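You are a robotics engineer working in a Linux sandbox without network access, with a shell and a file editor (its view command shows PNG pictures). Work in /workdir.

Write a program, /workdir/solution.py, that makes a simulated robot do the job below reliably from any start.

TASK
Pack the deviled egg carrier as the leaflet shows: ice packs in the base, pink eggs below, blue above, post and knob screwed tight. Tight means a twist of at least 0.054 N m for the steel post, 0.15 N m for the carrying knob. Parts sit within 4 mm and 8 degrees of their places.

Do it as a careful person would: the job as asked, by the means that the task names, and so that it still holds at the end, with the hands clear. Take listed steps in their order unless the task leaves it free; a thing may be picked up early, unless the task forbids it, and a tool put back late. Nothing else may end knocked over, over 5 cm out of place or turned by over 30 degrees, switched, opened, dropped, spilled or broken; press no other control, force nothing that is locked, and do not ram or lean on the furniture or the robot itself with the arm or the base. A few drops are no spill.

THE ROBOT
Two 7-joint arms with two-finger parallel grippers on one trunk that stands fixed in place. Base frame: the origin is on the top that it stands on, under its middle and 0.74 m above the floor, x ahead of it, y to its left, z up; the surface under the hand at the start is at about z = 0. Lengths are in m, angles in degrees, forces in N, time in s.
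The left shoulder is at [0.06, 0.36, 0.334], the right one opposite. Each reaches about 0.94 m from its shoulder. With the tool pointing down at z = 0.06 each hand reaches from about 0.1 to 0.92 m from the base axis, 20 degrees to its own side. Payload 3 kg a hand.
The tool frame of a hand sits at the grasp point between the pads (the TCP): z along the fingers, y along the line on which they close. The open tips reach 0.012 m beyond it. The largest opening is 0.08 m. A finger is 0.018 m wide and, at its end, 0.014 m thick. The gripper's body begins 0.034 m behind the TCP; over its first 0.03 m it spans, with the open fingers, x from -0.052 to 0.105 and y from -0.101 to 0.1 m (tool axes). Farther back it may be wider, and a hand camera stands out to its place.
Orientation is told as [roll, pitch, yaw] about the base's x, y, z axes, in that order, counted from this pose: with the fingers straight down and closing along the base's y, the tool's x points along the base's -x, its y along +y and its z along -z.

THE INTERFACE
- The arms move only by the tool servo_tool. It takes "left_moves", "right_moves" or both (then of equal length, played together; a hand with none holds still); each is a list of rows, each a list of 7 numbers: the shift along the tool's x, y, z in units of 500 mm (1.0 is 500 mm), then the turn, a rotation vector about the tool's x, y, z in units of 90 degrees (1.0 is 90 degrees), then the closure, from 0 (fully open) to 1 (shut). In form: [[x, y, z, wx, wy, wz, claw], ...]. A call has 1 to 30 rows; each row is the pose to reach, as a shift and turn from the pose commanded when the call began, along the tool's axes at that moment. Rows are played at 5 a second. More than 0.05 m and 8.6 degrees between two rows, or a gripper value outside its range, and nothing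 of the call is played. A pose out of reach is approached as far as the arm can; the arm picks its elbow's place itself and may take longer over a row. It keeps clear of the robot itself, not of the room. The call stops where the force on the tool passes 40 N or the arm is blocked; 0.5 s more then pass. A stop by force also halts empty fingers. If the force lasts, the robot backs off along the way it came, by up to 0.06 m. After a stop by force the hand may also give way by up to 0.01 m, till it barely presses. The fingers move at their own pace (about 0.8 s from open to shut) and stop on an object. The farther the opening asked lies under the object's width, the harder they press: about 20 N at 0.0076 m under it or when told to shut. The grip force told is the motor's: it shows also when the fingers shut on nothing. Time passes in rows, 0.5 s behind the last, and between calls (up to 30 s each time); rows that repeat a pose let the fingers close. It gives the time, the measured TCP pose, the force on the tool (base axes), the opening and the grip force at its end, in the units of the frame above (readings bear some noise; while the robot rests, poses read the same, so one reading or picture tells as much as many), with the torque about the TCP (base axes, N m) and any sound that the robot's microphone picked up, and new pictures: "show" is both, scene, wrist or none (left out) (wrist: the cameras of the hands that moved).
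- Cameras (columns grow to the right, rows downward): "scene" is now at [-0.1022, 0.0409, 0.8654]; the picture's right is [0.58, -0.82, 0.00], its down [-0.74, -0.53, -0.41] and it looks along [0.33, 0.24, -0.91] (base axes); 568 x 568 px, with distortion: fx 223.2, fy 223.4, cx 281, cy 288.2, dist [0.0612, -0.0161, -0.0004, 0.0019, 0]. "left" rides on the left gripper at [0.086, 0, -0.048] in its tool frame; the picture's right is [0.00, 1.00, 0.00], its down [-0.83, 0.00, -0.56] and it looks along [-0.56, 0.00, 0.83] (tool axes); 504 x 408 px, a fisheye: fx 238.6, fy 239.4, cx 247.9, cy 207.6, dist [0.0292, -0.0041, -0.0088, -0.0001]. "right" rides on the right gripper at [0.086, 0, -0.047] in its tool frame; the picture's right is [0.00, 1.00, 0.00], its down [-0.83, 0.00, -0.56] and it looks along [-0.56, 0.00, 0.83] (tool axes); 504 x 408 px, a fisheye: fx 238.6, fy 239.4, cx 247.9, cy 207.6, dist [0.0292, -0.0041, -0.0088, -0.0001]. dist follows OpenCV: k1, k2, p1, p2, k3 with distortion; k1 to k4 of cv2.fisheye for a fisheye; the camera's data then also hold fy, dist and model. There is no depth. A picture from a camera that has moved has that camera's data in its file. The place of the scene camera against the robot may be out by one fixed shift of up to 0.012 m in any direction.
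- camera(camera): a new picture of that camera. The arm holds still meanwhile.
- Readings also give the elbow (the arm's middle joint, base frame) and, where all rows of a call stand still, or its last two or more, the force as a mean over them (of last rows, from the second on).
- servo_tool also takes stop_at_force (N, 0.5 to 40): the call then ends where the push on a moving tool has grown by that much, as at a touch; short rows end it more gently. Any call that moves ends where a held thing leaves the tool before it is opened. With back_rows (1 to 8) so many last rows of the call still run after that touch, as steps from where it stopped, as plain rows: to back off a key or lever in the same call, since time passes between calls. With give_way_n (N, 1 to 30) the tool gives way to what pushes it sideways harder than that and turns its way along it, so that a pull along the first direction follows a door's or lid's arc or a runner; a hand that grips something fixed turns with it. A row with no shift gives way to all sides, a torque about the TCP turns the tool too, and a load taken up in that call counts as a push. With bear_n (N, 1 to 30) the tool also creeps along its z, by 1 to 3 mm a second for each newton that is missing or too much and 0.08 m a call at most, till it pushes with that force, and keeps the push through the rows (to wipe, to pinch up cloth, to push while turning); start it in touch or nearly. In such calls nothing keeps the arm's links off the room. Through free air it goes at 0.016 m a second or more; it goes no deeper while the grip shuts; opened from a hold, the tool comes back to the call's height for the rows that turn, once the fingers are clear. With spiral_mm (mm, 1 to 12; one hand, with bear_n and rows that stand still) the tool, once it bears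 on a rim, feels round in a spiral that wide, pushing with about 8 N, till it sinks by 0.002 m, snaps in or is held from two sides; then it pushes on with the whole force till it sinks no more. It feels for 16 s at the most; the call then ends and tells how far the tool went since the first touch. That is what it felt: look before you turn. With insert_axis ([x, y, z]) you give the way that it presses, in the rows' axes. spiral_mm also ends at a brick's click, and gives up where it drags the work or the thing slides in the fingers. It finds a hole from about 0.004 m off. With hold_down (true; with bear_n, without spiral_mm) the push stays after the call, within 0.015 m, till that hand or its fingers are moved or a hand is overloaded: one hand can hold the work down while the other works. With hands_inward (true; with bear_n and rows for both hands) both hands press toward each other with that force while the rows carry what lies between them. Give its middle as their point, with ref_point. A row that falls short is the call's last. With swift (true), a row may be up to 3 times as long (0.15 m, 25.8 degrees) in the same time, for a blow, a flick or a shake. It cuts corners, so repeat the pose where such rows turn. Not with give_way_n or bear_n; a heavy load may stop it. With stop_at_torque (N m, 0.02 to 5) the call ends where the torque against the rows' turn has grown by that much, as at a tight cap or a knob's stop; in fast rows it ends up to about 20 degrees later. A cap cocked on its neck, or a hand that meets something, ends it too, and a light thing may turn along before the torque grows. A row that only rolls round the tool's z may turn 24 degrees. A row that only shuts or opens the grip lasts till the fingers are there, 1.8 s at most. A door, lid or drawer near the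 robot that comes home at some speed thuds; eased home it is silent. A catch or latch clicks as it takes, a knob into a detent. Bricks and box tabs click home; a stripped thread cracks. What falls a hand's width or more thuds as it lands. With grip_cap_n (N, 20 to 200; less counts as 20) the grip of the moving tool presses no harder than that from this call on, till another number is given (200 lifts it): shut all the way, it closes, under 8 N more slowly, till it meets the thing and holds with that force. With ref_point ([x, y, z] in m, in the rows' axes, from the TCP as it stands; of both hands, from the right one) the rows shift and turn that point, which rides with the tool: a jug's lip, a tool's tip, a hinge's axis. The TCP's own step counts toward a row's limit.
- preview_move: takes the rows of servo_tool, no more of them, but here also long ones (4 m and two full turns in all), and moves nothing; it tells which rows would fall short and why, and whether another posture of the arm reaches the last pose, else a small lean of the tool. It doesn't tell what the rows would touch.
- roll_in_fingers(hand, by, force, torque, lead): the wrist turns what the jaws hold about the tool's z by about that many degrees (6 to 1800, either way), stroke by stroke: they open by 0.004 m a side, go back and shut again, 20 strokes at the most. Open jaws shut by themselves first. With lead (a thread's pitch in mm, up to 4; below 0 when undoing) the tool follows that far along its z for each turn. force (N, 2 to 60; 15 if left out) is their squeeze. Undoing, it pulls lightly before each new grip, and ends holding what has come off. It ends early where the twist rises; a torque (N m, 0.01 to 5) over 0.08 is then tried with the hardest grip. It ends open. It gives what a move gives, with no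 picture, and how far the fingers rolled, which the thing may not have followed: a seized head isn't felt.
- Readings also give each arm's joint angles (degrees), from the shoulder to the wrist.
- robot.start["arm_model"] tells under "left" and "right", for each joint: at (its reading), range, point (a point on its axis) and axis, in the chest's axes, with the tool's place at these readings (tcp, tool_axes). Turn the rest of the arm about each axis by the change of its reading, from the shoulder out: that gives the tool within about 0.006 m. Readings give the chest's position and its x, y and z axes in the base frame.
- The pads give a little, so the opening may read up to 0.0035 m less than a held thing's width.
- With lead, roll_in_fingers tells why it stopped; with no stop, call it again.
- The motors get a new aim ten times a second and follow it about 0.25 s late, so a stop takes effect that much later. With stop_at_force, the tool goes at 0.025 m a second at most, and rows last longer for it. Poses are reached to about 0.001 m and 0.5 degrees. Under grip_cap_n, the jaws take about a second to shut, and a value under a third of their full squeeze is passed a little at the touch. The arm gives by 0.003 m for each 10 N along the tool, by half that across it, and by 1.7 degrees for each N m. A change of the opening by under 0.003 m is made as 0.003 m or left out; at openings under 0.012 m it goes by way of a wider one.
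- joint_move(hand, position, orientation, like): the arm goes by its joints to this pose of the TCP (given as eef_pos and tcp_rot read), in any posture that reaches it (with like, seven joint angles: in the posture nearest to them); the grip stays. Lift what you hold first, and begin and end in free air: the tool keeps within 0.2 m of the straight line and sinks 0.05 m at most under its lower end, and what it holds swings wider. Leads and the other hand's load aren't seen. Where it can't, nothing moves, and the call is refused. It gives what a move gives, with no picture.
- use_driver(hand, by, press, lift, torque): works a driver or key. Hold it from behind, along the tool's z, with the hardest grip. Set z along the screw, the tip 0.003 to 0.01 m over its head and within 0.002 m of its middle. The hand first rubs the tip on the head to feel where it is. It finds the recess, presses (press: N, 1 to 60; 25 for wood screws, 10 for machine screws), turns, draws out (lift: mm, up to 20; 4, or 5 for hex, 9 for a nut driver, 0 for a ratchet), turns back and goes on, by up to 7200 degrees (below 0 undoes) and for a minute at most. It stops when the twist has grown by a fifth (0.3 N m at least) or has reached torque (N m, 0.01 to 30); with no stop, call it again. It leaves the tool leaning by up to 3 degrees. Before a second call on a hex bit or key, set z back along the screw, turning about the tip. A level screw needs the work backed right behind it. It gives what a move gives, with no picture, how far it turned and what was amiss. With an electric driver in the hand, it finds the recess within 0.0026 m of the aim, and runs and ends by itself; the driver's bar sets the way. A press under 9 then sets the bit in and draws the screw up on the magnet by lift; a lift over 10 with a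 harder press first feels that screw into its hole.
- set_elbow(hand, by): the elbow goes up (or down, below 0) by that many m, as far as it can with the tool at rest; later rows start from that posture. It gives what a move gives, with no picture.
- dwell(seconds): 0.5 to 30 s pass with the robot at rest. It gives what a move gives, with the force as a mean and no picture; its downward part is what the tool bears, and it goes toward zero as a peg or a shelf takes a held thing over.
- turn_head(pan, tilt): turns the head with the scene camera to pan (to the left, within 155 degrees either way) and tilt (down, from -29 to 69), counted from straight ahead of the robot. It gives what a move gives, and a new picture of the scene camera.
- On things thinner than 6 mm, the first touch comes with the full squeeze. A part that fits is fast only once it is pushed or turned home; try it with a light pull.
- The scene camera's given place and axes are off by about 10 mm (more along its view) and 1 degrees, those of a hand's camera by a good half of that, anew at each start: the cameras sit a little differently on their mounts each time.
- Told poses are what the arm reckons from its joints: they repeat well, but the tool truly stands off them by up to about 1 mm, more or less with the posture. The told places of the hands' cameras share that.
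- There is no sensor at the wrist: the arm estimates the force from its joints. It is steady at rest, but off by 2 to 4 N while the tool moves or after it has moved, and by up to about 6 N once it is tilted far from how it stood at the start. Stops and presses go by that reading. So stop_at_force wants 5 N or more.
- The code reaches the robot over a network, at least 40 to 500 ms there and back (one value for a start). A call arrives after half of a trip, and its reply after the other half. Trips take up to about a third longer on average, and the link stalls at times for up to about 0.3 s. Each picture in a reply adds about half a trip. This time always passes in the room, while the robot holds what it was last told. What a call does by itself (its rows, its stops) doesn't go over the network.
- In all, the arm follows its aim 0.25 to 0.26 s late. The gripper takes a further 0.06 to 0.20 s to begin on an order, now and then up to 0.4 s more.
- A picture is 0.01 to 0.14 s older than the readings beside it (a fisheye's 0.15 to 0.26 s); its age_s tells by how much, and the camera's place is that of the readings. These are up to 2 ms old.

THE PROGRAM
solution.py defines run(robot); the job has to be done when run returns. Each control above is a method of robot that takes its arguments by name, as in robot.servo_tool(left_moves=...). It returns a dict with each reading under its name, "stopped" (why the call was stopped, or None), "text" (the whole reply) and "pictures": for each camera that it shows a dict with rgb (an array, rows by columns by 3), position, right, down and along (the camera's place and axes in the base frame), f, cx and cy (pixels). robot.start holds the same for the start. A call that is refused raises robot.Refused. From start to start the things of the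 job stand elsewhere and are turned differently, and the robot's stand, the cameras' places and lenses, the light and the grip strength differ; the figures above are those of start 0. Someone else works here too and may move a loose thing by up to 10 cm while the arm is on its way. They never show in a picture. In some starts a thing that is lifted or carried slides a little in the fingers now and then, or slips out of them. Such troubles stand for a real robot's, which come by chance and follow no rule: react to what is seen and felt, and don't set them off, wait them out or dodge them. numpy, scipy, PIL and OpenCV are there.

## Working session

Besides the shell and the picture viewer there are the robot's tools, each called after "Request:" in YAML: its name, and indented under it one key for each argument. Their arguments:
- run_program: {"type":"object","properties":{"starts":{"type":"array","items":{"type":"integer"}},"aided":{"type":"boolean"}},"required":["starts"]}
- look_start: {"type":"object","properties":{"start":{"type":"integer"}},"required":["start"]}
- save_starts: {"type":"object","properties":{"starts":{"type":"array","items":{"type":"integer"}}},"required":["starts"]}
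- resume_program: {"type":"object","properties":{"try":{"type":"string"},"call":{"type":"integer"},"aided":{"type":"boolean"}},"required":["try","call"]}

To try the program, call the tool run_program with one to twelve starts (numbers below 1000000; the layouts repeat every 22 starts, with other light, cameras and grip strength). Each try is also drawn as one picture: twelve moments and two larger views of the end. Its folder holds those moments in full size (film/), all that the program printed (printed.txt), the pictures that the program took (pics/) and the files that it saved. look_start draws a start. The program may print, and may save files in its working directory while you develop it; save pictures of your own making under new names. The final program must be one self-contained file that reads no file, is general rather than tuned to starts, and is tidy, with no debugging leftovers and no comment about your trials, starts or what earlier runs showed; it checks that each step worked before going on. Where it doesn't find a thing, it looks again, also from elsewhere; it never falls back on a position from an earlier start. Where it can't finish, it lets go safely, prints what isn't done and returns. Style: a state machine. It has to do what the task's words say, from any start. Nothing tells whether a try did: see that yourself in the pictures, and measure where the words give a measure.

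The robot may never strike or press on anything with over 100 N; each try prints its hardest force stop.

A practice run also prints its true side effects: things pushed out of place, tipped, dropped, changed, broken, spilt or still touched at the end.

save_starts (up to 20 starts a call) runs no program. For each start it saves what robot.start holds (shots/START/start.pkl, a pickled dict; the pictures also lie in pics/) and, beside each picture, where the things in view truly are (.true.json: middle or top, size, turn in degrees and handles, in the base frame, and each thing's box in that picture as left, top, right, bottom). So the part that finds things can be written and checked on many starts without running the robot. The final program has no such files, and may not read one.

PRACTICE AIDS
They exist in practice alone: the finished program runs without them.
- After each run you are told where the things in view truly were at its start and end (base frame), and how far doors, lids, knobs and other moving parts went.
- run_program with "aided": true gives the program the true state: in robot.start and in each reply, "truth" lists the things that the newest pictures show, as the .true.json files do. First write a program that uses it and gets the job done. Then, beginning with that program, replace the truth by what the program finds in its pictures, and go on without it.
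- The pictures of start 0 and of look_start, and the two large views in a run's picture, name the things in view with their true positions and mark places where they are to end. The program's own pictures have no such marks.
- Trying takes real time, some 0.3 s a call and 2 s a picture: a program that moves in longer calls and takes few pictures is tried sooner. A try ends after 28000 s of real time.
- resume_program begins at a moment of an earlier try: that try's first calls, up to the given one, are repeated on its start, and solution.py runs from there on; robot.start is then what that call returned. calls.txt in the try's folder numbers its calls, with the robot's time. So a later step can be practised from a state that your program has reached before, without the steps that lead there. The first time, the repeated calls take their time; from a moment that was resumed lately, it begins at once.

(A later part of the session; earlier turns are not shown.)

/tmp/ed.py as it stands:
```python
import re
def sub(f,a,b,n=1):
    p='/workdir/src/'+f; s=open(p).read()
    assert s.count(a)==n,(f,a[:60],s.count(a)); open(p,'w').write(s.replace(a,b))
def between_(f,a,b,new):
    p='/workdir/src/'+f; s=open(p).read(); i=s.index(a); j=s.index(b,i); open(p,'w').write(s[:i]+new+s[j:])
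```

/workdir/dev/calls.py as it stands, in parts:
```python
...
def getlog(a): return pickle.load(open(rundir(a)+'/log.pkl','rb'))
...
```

```bash
cd /workdir && cat src/i_steps.py src/g_table.py src/d_parts.py
```

```text
# ---------------------------------------------------------------------------------------------------------------------
# The leaflet's steps, and where on the table to do them
# ---------------------------------------------------------------------------------------------------------------------

@dataclass(frozen=True, eq=False)
class Step:
    name: str
    kind: Kind
    guide: int          # the part of the stack, counted from the base, on which its seats are given
    seats: tuple        # the poses on that part at which it may be at home
    drop: np.ndarray    # its pose, from the seat, when it is let go
    rise: float         # from how far above that it is lowered
    slack: float        # how far short of that it may stop and still be let go
    square: tuple = ()  # the tool's axes that have to be square to its upright


def egg_steps(kind, tray):
    return [Step(kind.name, kind, tray, (pose(x, y, .003),), pose(z=.003), .045, .004)
            for x, y in itertools.product((.039, -.039), (.036, -.036))]


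LOWER_TRAY, UPPER_TRAY, LID = 3, 9, 14
PACK_STEP = Step('ice pack', PACK, 0, (pose(0, .034, .006), pose(0, -.034, .006, 180)),
                 pose(0, .0018, .0039, roll=15), .05, .007, (1,))
STEPS = [PACK_STEP, PACK_STEP,
         Step('lower tray', TRAY, 0, (pose(z=.028),), SAME, .045, .009),
         *egg_steps(PINK, LOWER_TRAY),
         Step('post', POST, LOWER_TRAY, (pose(z=-.008),), pose(z=.004), .062, .005),
         Step('upper tray', TRAY, 0, (pose(z=.07),), pose(z=.002), .09, .064),
         *egg_steps(BLUE, UPPER_TRAY),
         Step('cover', COVER, 0, (pose(z=.024),), SAME, .135, .013),
         Step('knob', KNOB, LID, (pose(z=.107),), pose(z=.008), .035, .005, (0, 1))]


TOLERANCE = .004
# How far a part may be from its seat: sideways, in height, turned and tilted. Ice packs are pressed home later,
# and the upper tray is turned square later.
LEEWAY = {PACK: (.012, .016, 10, 30), TRAY: (TOLERANCE, TOLERANCE, 180, 4), COVER: (TOLERANCE, TOLERANCE, 8, 4),
          PINK: (TOLERANCE, TOLERANCE, 8, 8), BLUE: (TOLERANCE, TOLERANCE, 8, 8)}


def next_step(table):
    return STEPS[len(table.stack) - 1] if 0 < len(table.stack) <= len(STEPS) else None


def free_seats(step, table):
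    seats = [table.stack[step.guide].frame @ seat for seat in step.seats]
    return [seat for seat in seats if not any(thing.kind is PACK is step.kind and apart(thing.frame, seat) < .02 for thing in table.stack)]


def nearest_seat(thing, step, table):
    return min(free_seats(step, table), key=lambda seat: apart(seat, thing.frame))


def astray(thing, table):
    """Whether a loose thing lies on the carrier or on another part."""
    return apart(thing.frame, table.base.frame) < .07 or thing.frame[2, 3] > table.level_at(thing.frame) + .008


def sits(thing, step, table, strict):
    """Whether a thing lies on its seat; if strict, with a quarter of the leeway to spare."""
    off = np.linalg.inv(nearest_seat(thing, step, table)) @ thing.frame
    errors = np.hypot(*off[:2, 3]), abs(off[2, 3]), abs(wrapped(yaw_of(off), 180)), tilt_of(off)
    return thing.kind in LEEWAY and bool(np.all(errors < np.multiply(LEEWAY[thing.kind], .75 if strict else 1)))


def goal_of(step, table):
    frames = [seat @ step.drop @ turn for seat in free_seats(step, table) for turn in like_turns(step.kind)]
    return Goal(frames, step.rise, table.stack[:1] if step.kind is PACK else (), step.square)


def room_at(frames, boxes):
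    """How far the carrier would stand from any of some boxes, at each of some poses."""
    points = carried(frames, table_grid(np.linspace(-.079, .079, 9), np.linspace(-.071, .071, 9)).reshape(-1, 3))
    return plan_distance(points[:, :, None], np.array(boxes))[0].min((1, 2))


def work_places(table):
    """Poses at which the arms can pack the carrier with the tool upright, once small things are cleared; best first."""
    base = table.base.frame
    places = table_grid(np.arange(.15, table.walls[0] - .25, .01), np.arange(-.2, table.walls[1] - .2, .01)).reshape(-1, 3)
    places = np.vstack([base[:3, 3], places[np.linalg.norm(places - base[:3, 3], axis=1) < .25]])
    frames = np.tile(pose(yaw=90 * round(yaw_of(base) / 90)), (len(places), 1, 1))
    frames[0], frames[1:, :3, 3] = base, places[1:]
    uneasy = np.array([unease(hand, places) for hand in HANDS])
    costs = np.linalg.norm(places - places[0], axis=1) + 40 * uneasy.min(0)
    costs[1:] += 1
    near = [each for each in table.clutter if np.hypot(*(each[:2] - base[:2, 3])) < .4]
    room = room_at(frames, ROBOT_FEET + table.stands + near)
    costs[room < np.where(np.arange(len(room)), .035, .025)] = np.inf
    for thing in table.loose:
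        room = room_at(frames, boxes_of(thing.kind, thing.frame))
        room[0] += .02 * (room[0] > -.008)
        if thing.kind in SMALL_PARTS:
            costs += (room < .006) * (3. if thing.kind is TRAY else .7) + 10 * (.025 - room).clip(0, .019)
        else:
            costs[room < (.004 if thing.kind is BOARD else .05)] = np.inf
        far = np.array([[np.linalg.norm((thing.frame[:3, 3] - SHOULDER[hand])[:2]) > .74] for hand in HANDS])
        costs += .5 * np.maximum(far, (uneasy / .06).clip(0, 1)).min(0)
    return [frames[i] for i in np.argsort(costs)[:30] if costs[i] < np.inf]


def making_room(planner, joints):
    """The next move that gets the base to a good place to work at, or None if there is nothing to gain.

    Things that lie on that place, or that the packed carrier would shut in, are set aside first.
    """
    table = planner.table
    for place in work_places(table)[::6]:
        room, moved = [carrier_box(place)], apart(place, table.base.frame) > 0
        for thing in [thing for thing in table.loose if thing.kind in SMALL_PARTS]:
            gap = room_at(place[None], boxes_of(thing.kind, thing.frame))[0]
            in_the_way = moved and gap < .006
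            if in_the_way or (gap < .06 and easiest(planner.takes(thing, room))[1] > 3):
                plan = planner.setting_aside(thing, place, joints)
                if plan:
                    return plan
                if in_the_way:
                    break
        else:
            if not moved:
                return None
            plan = planner.direct(table.base, Goal([place, place @ HALF_TURN], .045), planner.takes(table.base), joints)
            if plan:
                return plan
    return None


def moves_for(step, goal, planner, joints):
    """Plans that get a step on, or None for each kind that does not; the most wanted first."""
    table, things = planner.table, planner.table.lying(step.kind)
    strays = [thing for thing in things if astray(thing, table)]
    for pack in strays if step.kind is PACK else ():
        way = (nearest_seat(pack, step, table) - pack.frame)[:3, 3] * (1, 1, 0)
        if np.linalg.norm(way) < .03 and abs(wrapped(yaw_of(pack.frame) - yaw_of(table.base.frame), 180)) < 20:
            yield planner.dragging(pack, [shifted(pack.frame, way)], joints, [table.base])
    if strays:
        yield planner.toward(strays, goal, joints)
    if len(table.stack) == LOWER_TRAY:
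        yield making_room(planner, joints)
    yield planner.toward([thing for thing in things if thing not in strays], goal, joints)
    if step.kind is PACK:
        yield from (planner.dragging(pack, planner.roomier(pack), joints) for pack in things)
        yield making_room(planner, joints)


def next_move(planner, joints):
    """The next move of the job, and the step that it completes, if any."""
    step = next_step(planner.table)
    goal = goal_of(step, planner.table)
    plan = first_of(moves_for(step, goal, planner, joints))
    return plan, step if plan and plan.goal is goal else None


# ---------------------------------------------------------------------------------------------------------------------
# What is known about the table
# ---------------------------------------------------------------------------------------------------------------------

STOCK = {BASE: 1, TRAY: 2, COVER: 1, PACK: 2, KNOB: 1, BOARD: 1, PINK: 4, BLUE: 4, BLOCK: 1}
PARTS = (PACK, TRAY, PINK, BLUE, COVER, KNOB)
POST_IN_BLOCK = pose(z=.004)
RAISED = .003


@dataclass(eq=False)
class Thing:
    kind: Kind
    frame: np.ndarray
    home: bool = False  # whether it is known to sit right, or to be tight


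class Table:
    """The walls, the things that lie loose, and the stack: the carrier's base with all that is packed on it."""

    def __init__(self, walls):
        self.walls = walls
        self.stands, self.clutter, self.loose, self.stack = [], [], [], []

    @property
    def base(self):
        return self.stack[0]

    @property
    def top(self):
        return [thing for thing in self.stack if thing.kind in (BASE, TRAY, COVER)][-1]

    def things(self, without=()):
        return [thing for thing in self.loose + self.stack if thing not in without]

    def lying(self, kind):
        return [thing for thing in self.loose if thing.kind is kind]

    def boxes(self, without=()):
        filled = [each for thing in self.things(without) for each in boxes_of(thing.kind, thing.frame)]
        return self.stands + self.clutter + filled

    def note(self, thing, frame, alone=False):
        """Takes note of a thing's new pose and gives the change. The stack moves as one, or from that part upward."""
        change = frame @ np.linalg.inv(thing.frame)
        for each in self.stack[self.stack.index(thing) * alone:] if thing in self.stack else [thing]:
            each.frame = change @ each.frame
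        return change

    def level_at(self, frame):
        """The height of what a small thing stands on: the board or the table."""
        boards = [boxes_of(BOARD, board.frame)[0] for board in self.lying(BOARD)]
        return max([0.] + [each[6] for each in boards if plan_distance(frame[:3, 3], np.array(each))[0] < 0])


def level(frame, height=None):
    return pose(frame[0, 3], frame[1, 3], frame[2, 3] if height is None else height, yaw_of(frame))


def hidden_by(things):
    """A test of which points a view cannot see for the things in front of them."""
    def hidden(view, points):
        lines = points[:, None] + np.linspace(0, 1, 50)[:, None] ** 1.5 * (view.place - points)[:, None]
        out = np.zeros(len(points), bool)
        for thing in things:
            own = carried(np.linalg.inv(thing.frame), lines)
            if np.linalg.norm(own, axis=-1).min() < .15:
                for half_x, half_y, top, corner in thing.kind.tiers:
                    inside = plan_distance(own, np.array([0, 0, 0, half_x, half_y, corner]))[0] < .002
                    inside &= (own[..., 2] > -.002) & (own[..., 2] < top + .002)
                    out |= inside.any(1) & ~inside[:, 0]
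        return out
    return hidden


def sighted(thing, views, table, doubt=FLAT, pivot=SAME, turns=(SAME,)):
    """A thing's pose as some views show it, or None if it is not where it is thought to be, turned in one of some ways.

    The doubt and the turns are counted along the axes of a pivot, which is a pose in the thing's frame.
    """
    back, hidden = np.linalg.inv(pivot), hidden_by(table.things([thing]))
    pieces = [(carried(back, points), look, roughness) for points, look, roughness in thing.kind.outlines]
    trials = [fit(pieces, thing.frame @ pivot @ turn, views, doubt, hidden=hidden) for turn in turns]
    frame, agreement, count = max(trials, key=lambda trial: trial[1])
    return frame @ back if agreement > .35 and count > 10 else None


def find_stack(views, table):
    """Finds the partly packed carrier again by its topmost broad part, where it was or nearby. Tells if it did."""
    top = table.top
    was, middle = top.frame, top.frame[:3, 3]
    xs, ys = (np.arange(each - .25, each + .25, CELL) for each in middle[:2])
    guesses = [guess @ pose(yaw=yaw) for guess, _ in candidates(top.kind, views, xs, ys, 3, middle[2])
               for yaw in (range(0, 180, 15) if top.kind is COVER else (0,))]
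    best, most = was, .35
    for guess in [was] + guesses:
        table.note(top, pose(*guess[:3, 3], yaw_of(was) + wrapped(yaw_of(guess) - yaw_of(was), 180)))
        hidden = hidden_by([thing for thing in table.stack if thing is not top])
        frame, agreement, count = fit(top.kind.outlines, top.frame, views_of(views, guess), FLAT, hidden=hidden)
        if agreement > most and count > 30:
            best, most = frame, agreement + .1 * (guess is was)
    table.note(top, best)
    return best is not was


def freedom(kind):
    """The doubt for a thing that may lean. An ice pack's outline hardly tells its roll from its height."""
    return FREE * (1, 1, 1, .1 if kind is PACK else 1, 1, 1)


def find_fallen(kind, views, table, xs, ys):
    """A thing that has fallen onto others, so that it lies higher or leans; or None."""
    alike = [thing.frame for thing in table.things() if thing.kind is kind]
    taken, size = np.array(ROBOT_FEET + table.stands), np.multiply(kind.tiers[0][:3], (1, 1, .8))

    def new(frame):
        return (frame[2, 3] > -.005 and plan_distance(frame[:3, 3], taken)[0].min() > 0
                and not any((np.abs(np.linalg.inv(known) @ frame)[:3, 3] < size).all() for known in alike))

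    highest = max([0.] + [thing.frame[2, 3] for thing in table.stack]) + .035
    trials = [pin_down(kind, guess, views, freedom(kind)) for floor in np.arange(0, highest, .017)
              for guess, _ in candidates(kind, views, xs, ys, len(alike) + 2, floor) if new(guess)]
    frame, agreement = max([(None, 0.)] + [trial for trial in trials if new(trial[0])], key=lambda trial: trial[1])
    return Thing(kind, frame) if agreement > (.38 if kind is PACK else .45) else None


def settled(thing, views, table):
    """A thing's pose, set flat on what it stands on unless it clearly leans or lies on something else."""
    kind, views = thing.kind, views_of(views, thing.frame)
    if kind in EGGS:
        flat = level(thing.frame, table.level_at(thing.frame))
        return thing.frame if tilt_of(thing.frame) > 14 else fit(kind.outlines, flat, views, FLAT)[0]
    free = fit(kind.outlines, thing.frame, views, freedom(kind), (8, 6, 5, 3, 2, 2))[0]
    return free if free[2, 3] > RAISED else thing.frame


def take_stock(views, table):
    """Finds all that is not yet packed, and what else is in the way. Gives the kinds of which some are missing."""
    xs, ys = np.arange(-.05, table.walls[0], CELL), np.arange(-.55, table.walls[1], CELL)
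    table.stands, table.clutter, table.loose = find_stands(views, table.walls), [], []
    missing = [BASE] if table.stack and not find_stack(views, table) else []
    post_is_loose = not any(thing.kind is POST for thing in table.stack)
    for kind, count in STOCK.items():
        count -= sum(thing.kind is kind for thing in table.stack)
        taken = ROBOT_FEET + (table.stands if kind is BOARD else table.boxes(table.lying(BOARD)))
        found = [Thing(kind, frame) for frame in find(kind, views, xs, ys, count, taken)] if count else []
        (table.stack if kind is BASE else table.loose).extend(found)
        if kind in PARTS:
            for thing in found:
                thing.frame = settled(thing, views, table)
            while len(found) < count and (fallen := find_fallen(kind, views, table, xs, ys)):
                found.append(fallen)
                table.loose.append(fallen)
        if len(found) < count and (kind not in (BOARD, BLOCK) or post_is_loose):
            missing.append(kind)
    if post_is_loose:
        table.loose += [Thing(POST, block.frame @ POST_IN_BLOCK) for block in table.lying(BLOCK)]
    table.clutter = find_clutter(views, table.walls, ROBOT_FEET + table.boxes())
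    return missing


# ---------------------------------------------------------------------------------------------------------------------
# The things on the table. Each has its origin in the middle of its underside, with x along its length.
# ---------------------------------------------------------------------------------------------------------------------

def slab(half_x, half_y, corner, *heights):
    """The corner points of a rounded rectangle, at each of some heights."""
    turns = np.radians([quarter + part for quarter in range(0, 360, 90) for part in np.linspace(.1, 89.9, 7)])
    ring = np.column_stack([np.cos(turns), np.sin(turns)])
    ring = ring * corner + np.sign(ring) * (half_x - corner, half_y - corner)
    return np.vstack([np.column_stack([ring, np.full(len(ring), height)]) for height in heights])


def drum(radius, *heights):
    return slab(radius, radius, radius, *heights)


@dataclass(frozen=True, eq=False)
class Kind:
    name: str
    tiers: tuple     # what it fills, as boxes: half length, half width, top, corner radius
    outlines: tuple  # how it looks, as convex pieces: points, look, roughness
    mark: tuple      # how it shows from above: height, half length, half width, corner radius, band width, look
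    turns: int = 2   # how often it is the same in a full turn; 0 if it is round


def egg_kind(colour, look):
    white = [drum(share, height) * (.027, .0205, 1) for share, height in ((.45, 0), (.75, .006), (.97, .013), (1, .017))]
    yolk = [drum(1, .018, .022) * (.0145, .0125, 1), drum(.008, .029)]
    return Kind(f'{colour} egg', ((.027, .0205, .018, .02), (.014, .013, .031, .013)),
                ((np.vstack(white), look, 0), (np.vstack(yolk), 'yolk wood', .0015)),
                (.021, .024, .024, .024, .011, colour))


BASE = Kind('base', ((.075, .067, .034, .005),),
            ((np.vstack([slab(.0737, .0659, .0055, 0), slab(.0747, .0666, .0055, .034)]), 'cool', 0),),
            (.017, .075, .067, .005, .03, 'teal blue'))
PACK = Kind('ice pack', ((.057, .015, .02, .004),),
            ((np.vstack([slab(.0528, .0108, .001, 0), slab(.0566, .0146, .0047, .004, .0185),
                         slab(.0551, .0131, .003, .02)]), 'navy blue', 0),), (.012, .057, .016, .004, .02, 'navy'))
TRAY = Kind('tray', ((.071, .063, .009, .005), (.011, .011, .042, .011)),
            ((slab(.0706, .0626, .0047, 0, .004), 'white', 0), (drum(.0065, .0425), 'dark', 0)),
            (.003, .071, .063, .005, .03, 'white'))
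PINK, BLUE = egg_kind('pink', 'pink'), egg_kind('blue', 'blue teal')
POST = Kind('post', ((.006, .006, .123, .006),), ((drum(.006, .008, .109), 'dark', 0),), (), 0)
COVER = Kind('cover', ((.079, .071, .093, .004), (.017, .017, .107, .017)),
             ((drum(.0168, .0925, .1075), 'teal blue', 0), (slab(.0777, .0698, .0046, 0, .092), 'white', .0008)),
             (.1, .018, .018, .018, .02, 'teal'))
KNOB = Kind('knob', ((.019, .019, .033, .019),),
            ((np.vstack([drum(.0183, .019, .03), drum(.0163, .033)]), 'teal blue', .0008),),
            (.025, .02, .02, .02, .02, 'teal'), 0)
BLOCK = Kind('block', ((.025, .025, .034, .001),), ((slab(.025, .025, .001, .034), 'pale', 0),),
             (.034, .025, .025, .001, .017, 'pale'), 4)
BOARD = Kind('board', ((.135, .075, .01, .012),), ((slab(.135, .075, .012, .01), 'pale', .001),),
             (.01, .135, .075, .012, .03, 'pale'))
EGGS = (PINK, BLUE)


def boxes_of(kind, frame):
    """The boxes that a thing fills, grown by as much as its tilt needs."""
    lean = np.sin(np.radians(tilt_of(frame))) if frame[2, 2] > 0 else 1.
    return [box(shifted(frame, frame[:3, 2] * top / 2), half_x + lean * top / 2, half_y + lean * top / 2,
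                frame[2, 3] + top * frame[2, 2].clip(0) + lean * half_y, corner)
            for half_x, half_y, top, corner in kind.tiers]
```

```bash
cd /workdir && cat runs/051_start21/notes.txt | tail -40; ls runs/051_start21; sed -n 95,112p runs/051_start21/calls.txt | cut -c1-300; cat dev/pics.py | head -30
```

```text
  45    87 s  PLAN right ice pack at [ 0.367  0.108 -0.   ] lean 0 width 0.029 cost 0.9 
  61   119 s  trouble in put: DROP ice pack [   8. -135.   15.] tilt 90
  92   167 s  PLAN left ice pack at [ 0.433  0.101 -0.   ] lean 0 width 0.000 cost 0.7 to [0.433 0.051]
 104   190 s  ice pack is slid along
 104   190 s  PLAN left ice pack at [0.434 0.09  0.   ] lean 0 width 0.000 cost 1.1 to [0.434 0.06 ]
 114   203 s  ice pack is slid along
 114   203 s  PLAN right ice pack at [0.397 0.111 0.   ] lean 0 width 0.000 cost 0.2 to [0.382 0.111]
 127   225 s  ice pack is slid along
 127   225 s  PLAN right ice pack at [0.377 0.108 0.01 ] lean 0 width 0.029 cost 0.7 
 133   234 s  trouble in take: the fingers did not close on the ice pack
 165   283 s  not found: ice pack
 194   334 s  not found: ice pack
 194   334 s  PLAN right blue egg at [ 0.098  0.159 -0.   ] lean 15 width 0.045 cost 6.6 to [ 0.49  -0.285]
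 213   372 s  blue egg is set down elsewhere
 213   372 s  PLAN right base at [ 0.258  0.092 -0.   ] lean 0 width 0.024 cost 0.3 to [0.21 0.09]
 226   393 s  trouble in put: DROP base [ 2. 31. 17.] tilt 0
 256   443 s  PLAN left ice pack at [0.376 0.109 0.007] lean 15 width 0.029 cost 0.9 
 263   461 s  trouble in take: the fingers did not close on the ice pack
 292   504 s  PLAN left ice pack at [0.373 0.105 0.002] lean 4 width 0.029 cost 0.5 
 299   523 s  trouble in take: the fingers did not close on the ice pack
 329   567 s  PLAN right ice pack at [0.378 0.109 0.005] lean 16 width 0.029 cost 1.6 
 335   583 s  trouble in take: the fingers did not close on the ice pack
 367   633 s  PLAN right ice pack at [0.372 0.107 0.008] lean 18 width 0.029 cost 0.7 
 373   647 s  trouble in take: the fingers did not close on the ice pack
 373   647 s  not done: ice pack, ice pack, lower tray, pink egg, pink egg, pink egg, pink egg, post, upper tray, blue egg, blue egg, blue egg, blue egg, cover, knob
calls.txt
dev.pkl
film
film.png
log.pkl
notes.txt
pics
printed.txt
solution.py
95 179.8 s joint_move
96 179.9 s camera
97 181.2 s joint_move
98 183.6 s servo_tool
99 184.6 s servo_tool
100 186.9 s servo_tool
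101 187.8 s servo_tool
102 189.3 s servo_tool
103 190.3 s joint_move
104 190.5 s camera
105 192.9 s joint_move
106 193.1 s camera
107 194.3 s joint_move
108 196.4 s servo_tool
109 197.4 s servo_tool
110 199.4 s servo_tool
111 200.3 s servo_tool
112 201.8 s servo_tool
"""pics.py RUN:call[,call] ... : the pictures of camera calls as a sheet"""
import sys; sys.path.insert(0,'/workdir/dev')
from fits import *
out=[]
for a in sys.argv[1:]:
    run,cs=a.split(':'); log=getlog(run)
    lo,hi=map(int,cs.split('-')) if '-' in cs else (None,None)
    for i in (range(lo,hi+1) if lo is not None else map(int,cs.split(','))):
        if log[i][0]=='camera':
            im=np.array(next(iter(log[i][2]['pictures'].values()))['rgb']).copy(); cv2.putText(im,f'{run} c{i}',(3,14),0,.5,(255,255,0)); out.append(im)
sheet(out,cols=3)
```

```bash
cd /workdir && python3 dev/pics.py 051_start21:88,90,92,96,104,106 && python3 - <<'E'
import sys; sys.path.insert(0,'dev')
from fits import *
log=getlog('051_start21')
for i in (98,99,100,108,110):
    print(i, log[i][0], log[i][2]['stopped']); print(log[i][2].get('text','')[:700]); print()
E
```

```text
98 servo_tool stopped in row 4 (left hand): the force on the tool changed by as much as was asked; the commanded pose now lies on the row's line, as far along as the tool got
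time: 183.6
left_eef_pos: [0.4327, 0.1014, 0.0321]
left_tcp_rot: [0.0, 0.1, -32.5]
left_ft_force: [-0.1, -1.2, 2.6]
left_moment: [0.1, 0.01, 0.25]
left_gripper_width: 0.0
left_grip_force: 26.4
left_joint angles: [33.7, 22.6, 0.8, 144.1, -1.3, 13.3, 3.2]
left_elbow: [0.2241, 0.2489, 0.5939]
right_eef_pos: [0.4199, -0.5001, 0.6002]
right_tcp_rot: [0.1, -0.2, -0.1]
right_ft_force: [0.3, -1.5, -1.8]
right_moment: [0.24, 0.12, -0.01]
right_gripper_width: 0.0
right_grip_force: 17.5
right_joint angles: [-20.5, -26.0, -0.6, 105.2, -0.1, 100.6, -21.0]
right_elbow: [-0.0009, -0.3379, 0.6539]
left joints allow a turn about the tool's z of: [260.0, -160.0]
chest position: [0.0002, 0.0002, 0.3339]
chest 

99 servo_tool stopped in row 1 (left hand): the force on the tool changed by as much as was asked; the commanded pose now lies on the row's line, as far along as the tool got
time: 184.6
left_eef_pos: [0.4331, 0.1013, 0.0321]
left_tcp_rot: [0.0, 0.1, -32.5]
left_ft_force: [-0.5, 0.0, 1.9]
left_moment: [-0.04, -0.06, 0.31]
left_gripper_width: 0.0
left_grip_force: 26.3
left_joint angles: [33.7, 22.7, 0.8, 144.1, -1.3, 13.4, 3.2]
left_elbow: [0.2241, 0.2489, 0.5939]
right_eef_pos: [0.4199, -0.5001, 0.6002]
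right_tcp_rot: [0.0, -0.2, -0.1]
right_ft_force: [-0.4, -1.3, -1.8]
right_moment: [0.23, 0.05, -0.02]
right_gripper_width: 0.0
right_grip_force: 17.7
right_joint angles: [-20.5, -26.0, -0.6, 105.2, -0.1, 100.6, -21.0]
right_elbow: [-0.0009, -0.3379, 0.6539]
left joints allow a turn about the tool's z of: [260.0, -160.0]
chest position: [0.0002, 0.0002, 0.3339]
che

100 servo_tool stopped in row 9 (left hand): the force on the tool passed its limit at 40 N (the readings are from after the stop); the commanded pose is now the measured one
time: 186.9
left_eef_pos: [0.4332, 0.0894, 0.0322]
left_tcp_rot: [0.0, 0.0, -32.5]
left_ft_force: [0.3, -0.1, 1.5]
left_moment: [0.0, 0.14, 0.28]
left_gripper_width: 0.0
left_grip_force: 0.5
left_joint angles: [34.9, 23.2, 0.8, 142.8, -1.4, 14.0, 4.5]
left_elbow: [0.224, 0.2441, 0.5919]
right_eef_pos: [0.4199, -0.5001, 0.6002]
right_tcp_rot: [0.0, -0.2, -0.1]
right_ft_force: [-0.1, -1.3, -1.7]
right_moment: [0.24, 0.08, -0.02]
right_gripper_width: 0.0
right_grip_force: 18.0
right_joint angles: [-20.5, -26.0, -0.6, 105.2, -0.1, 100.6, -21.0]
right_elbow: [-0.0009, -0.3379, 0.6539]
left joints allow a turn about the tool's z of: [260.0, -160.0]
chest position: [0.0002, 0.0002, 0.3339]
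chest ax

108 servo_tool stopped in row 3 (left hand): the force on the tool passed its limit at 40 N (the readings are from after the stop); the commanded pose is now the measured one
time: 196.4
left_eef_pos: [0.4336, 0.0915, 0.032]
left_tcp_rot: [0.0, 0.0, -1.7]
left_ft_force: [-1.5, 0.1, 3.0]
left_moment: [-0.18, -0.1, 0.29]
left_gripper_width: 0.0
left_grip_force: 0.1
left_joint angles: [37.2, 23.2, -1.2, 143.0, 1.8, 13.9, 32.7]
left_elbow: [0.2199, 0.2401, 0.5919]
right_eef_pos: [0.4198, -0.5002, 0.6002]
right_tcp_rot: [0.0, -0.2, -0.1]
right_ft_force: [0.4, -0.8, -1.1]
right_moment: [0.17, 0.12, -0.01]
right_gripper_width: 0.0
right_grip_force: 17.8
right_joint angles: [-20.5, -26.0, -0.6, 105.2, -0.1, 100.6, -21.0]
right_elbow: [-0.0009, -0.3379, 0.6539]
left joints allow a turn about the tool's z of: [290.0, -130.0]
chest position: [0.0002, 0.0002, 0.3339]
chest a

110 servo_tool stopped in row 7 (left hand): the force on the tool passed its limit at 40 N (the readings are from after the stop); the commanded pose is now the measured one
time: 199.4
left_eef_pos: [0.4346, 0.0845, 0.032]
left_tcp_rot: [0.0, 0.0, -1.7]
left_ft_force: [-0.3, 0.0, 1.1]
left_moment: [-0.05, 0.02, 0.27]
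left_gripper_width: 0.0
left_grip_force: 0.1
left_joint angles: [37.8, 23.6, -1.2, 142.1, 1.8, 14.4, 33.3]
left_elbow: [0.221, 0.237, 0.5909]
right_eef_pos: [0.4198, -0.5002, 0.6002]
right_tcp_rot: [0.0, -0.2, -0.1]
right_ft_force: [0.1, -0.7, -1.1]
right_moment: [0.15, 0.09, -0.02]
right_gripper_width: 0.0
right_grip_force: 17.8
right_joint angles: [-20.5, -26.0, -0.6, 105.2, -0.1, 100.6, -21.0]
right_elbow: [-0.0009, -0.3379, 0.6539]
left joints allow a turn about the tool's z of: [290.0, -130.0]
chest position: [0.0002, 0.0002, 0.3339]
chest axe
```

View /workdir/v/a.png

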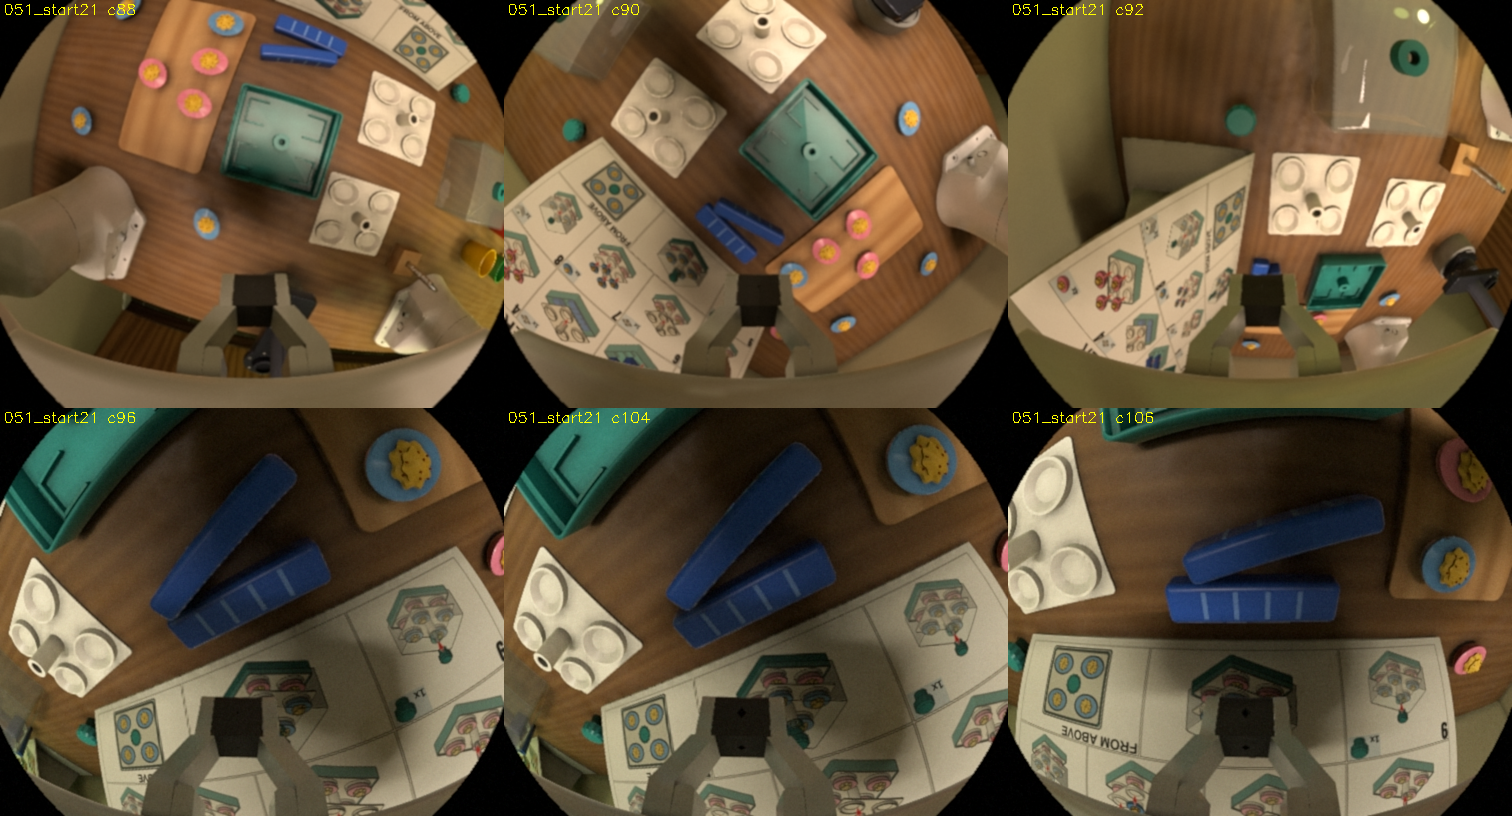

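```bash
cd /workdir && cat runs/051_start1/notes.txt | head -30; cat dev/resume.py; cat dev/q14.py; cat build.sh; cat dev/ed.py
```

```text
  42    75 s  PLAN right ice pack at [ 0.35   0.134 -0.   ] lean 0 width 0.029 cost 0.5 
  58   105 s  trouble in put: DROP ice pack [-6. 31. 22.] tilt 0
  86   150 s  PLAN right ice pack at [0.195 0.143 0.013] lean 3 width 0.000 cost 0.4 to [0.192 0.15 ]
  96   170 s  ice pack is slid along
  96   170 s  PLAN right ice pack at [0.194 0.148 0.012] lean 3 width 0.000 cost 0.6 to [0.192 0.15 ]
 106   180 s  ice pack is slid along
 106   180 s  PLAN right ice pack at [0.193 0.148 0.012] lean 3 width 0.000 cost 0.6 to [0.192 0.15 ]
 116   190 s  ice pack is slid along
 116   190 s  PLAN right ice pack at [0.194 0.15  0.012] lean 3 width 0.000 cost 0.6 to [0.192 0.15 ]
 126   201 s  ice pack is slid along
 126   201 s  PLAN right ice pack at [0.193 0.148 0.012] lean 3 width 0.000 cost 0.6 to [0.192 0.15 ]
 136   211 s  ice pack is slid along
 136   211 s  PLAN right ice pack at [0.194 0.149 0.012] lean 3 width 0.000 cost 0.6 to [0.192 0.15 ]
 146   222 s  ice pack is slid along
 146   222 s  PLAN right ice pack at [0.192 0.148 0.012] lean 3 width 0.000 cost 0.6 to [0.192 0.15 ]
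 156   232 s  ice pack is slid along
 156   232 s  PLAN right ice pack at [0.193 0.15  0.013] lean 3 width 0.000 cost 0.7 to [0.192 0.15 ]
 165   241 s  ice pack is slid along
 165   241 s  PLAN right ice pack at [0.193 0.149 0.013] lean 3 width 0.000 cost 0.6 to [0.192 0.15 ]
 174   251 s  ice pack is slid along
 174   251 s  PLAN right ice pack at [0.193 0.149 0.012] lean 3 width 0.000 cost 0.6 to [0.192 0.15 ]
 183   260 s  ice pack is slid along
 183   260 s  PLAN right ice pack at [0.192 0.149 0.012] lean 3 width 0.000 cost 0.7 to [0.192 0.15 ]
 193   271 s  ice pack is slid along
 193   271 s  PLAN right ice pack at [0.194 0.149 0.012] lean 3 width 0.000 cost 0.6 to [0.192 0.15 ]
 203   281 s  ice pack is slid along
 203   281 s  PLAN right ice pack at [0.193 0.149 0.012] lean 3 width 0.000 cost 0.6 to [0.192 0.15 ]
 212   291 s  ice pack is slid along
 212   291 s  PLAN right ice pack at [0.193 0.15  0.012] lean 3 width 0.000 cost 0.6 to [0.192 0.15 ]
 222   301 s  ice pack is slid along
"""resume.py RUN TIME [STOP_AT] [probe file]: builds a solution that goes on from the last choose at or before that sim time."""
import sys,pickle,glob,os
d=sorted(glob.glob(f'/workdir/runs/*{sys.argv[1]}'))[-1]
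t,s=[m for m in pickle.load(open(d+'/dev.pkl','rb'))['marks'] if m[0]<=float(sys.argv[2])+1][-1]
call=min((abs(float(l.split()[1])-t),-int(l.split()[0])) for l in open(d+'/calls.txt'))
os.system('/workdir/build.sh >/dev/null')
with open('/workdir/solution.py','a') as f:
    f.write(f'\nRESUME = {s!r}\n')
    if len(sys.argv)>3: f.write(f'STOP_AT = {sys.argv[3]}\n')
    if len(sys.argv)>4: f.write(open(sys.argv[4]).read())
print('try',os.path.basename(d),'call',-call[1],'time',t,'stack',len(s['stack']))

def spill(p, share):
    """Carries the held thing some share of the way to its goal and lets it fall while moving."""
    rig, plan = p.rig, p.plan; hand = plan.hand
    way = p.loaded_space().route(rig.joints(hand), plan.put.raised, tries=500)
    track = np.vstack([np.linspace(a, b, 30) for a, b in zip([rig.joints(hand)] + way, way)]); tools = tool_at(hand, track)
    run = np.append(0, np.cumsum(np.linalg.norm(np.diff(tools[:, :3, 3], axis=0), axis=1)))
    at = lambda s: int(min(np.searchsorted(run, s), len(run) - 1)); s = share * min(run[-1], .2)
    if at(s - .03) > 0: rig.swing(hand, track[at(s - .03)])
    first = rig.rows(hand, [tools[at(s)]], .025); both = rig.rows(hand, [tools[at(s)], tools[at(s + .04)], tools[at(s + .04)]], .025)
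    for r in both[max(len(first) - 1, 0):]: r[6] = 1 - (plan.grip.width + .012) / .08
    rig.call('servo_tool', **{hand + '_moves': both[:30]}); rig.asked[hand] = plan.grip.width + .012
    return tools[at(s)]

def probe(p):
    dice = np.random.default_rng(int(sum(p.rig.state['pictures']['left']['rgb'][100, :, 0].astype(int)))); put = p.put
    def put_():
        kind = p.plan.thing.kind
        if kind in FAULTS and (p.step or kind is BASE) and p.loaded_space().route(p.rig.joints(p.plan.hand), p.plan.put.raised):
            FAULTS.remove(kind); hand = p.plan.hand; at = spill(p, dice.uniform(.3, 1)); p.rig.set_opening(hand, 0.); p.taken_at = None
            T = [t for t in p.rig.call('camera', camera='scene').get('truth', []) + p.rig.call('camera', camera=hand).get('truth', []) if kind.name.split()[0] in t['name']]
            t = min(T, key=lambda t: np.hypot(*(np.array(t['centre'][:2]) - at[:2, 3]))) if T else None
            raise Trouble(f"DROP {kind.name} " + (f"{((np.linalg.inv(p.table.base.frame) @ np.r_[t['centre'], 1])[:3] * 1000).round()} tilt {t['tilt']}" if t else ''))
        return put()
    put_.__name__ = 'put'; p.put = put_
    p.run()
#!/bin/sh
cd /workdir; if [ "$1" = final ]; then cat src/*.py > solution.py; else cat src/*.py dev/rec.py > solution.py; fi; python3 -m pyflakes solution.py 2>/dev/null; python3 -c "import ast;ast.parse(open('solution.py').read())"; wc -l solution.py
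def sub(p,a,b):
    p='/workdir/src/'+p; s=open(p).read(); assert s.count(a)==1,(p,s.count(a),a); open(p,'w').write(s.replace(a,b))
def swap(p,start,end,new):
    p='/workdir/src/'+p; s=open(p).read(); a=s.index(start); b=s.index(end,a) if end else len(s); open(p,'w').write(s[:a]+new+s[b:])
```

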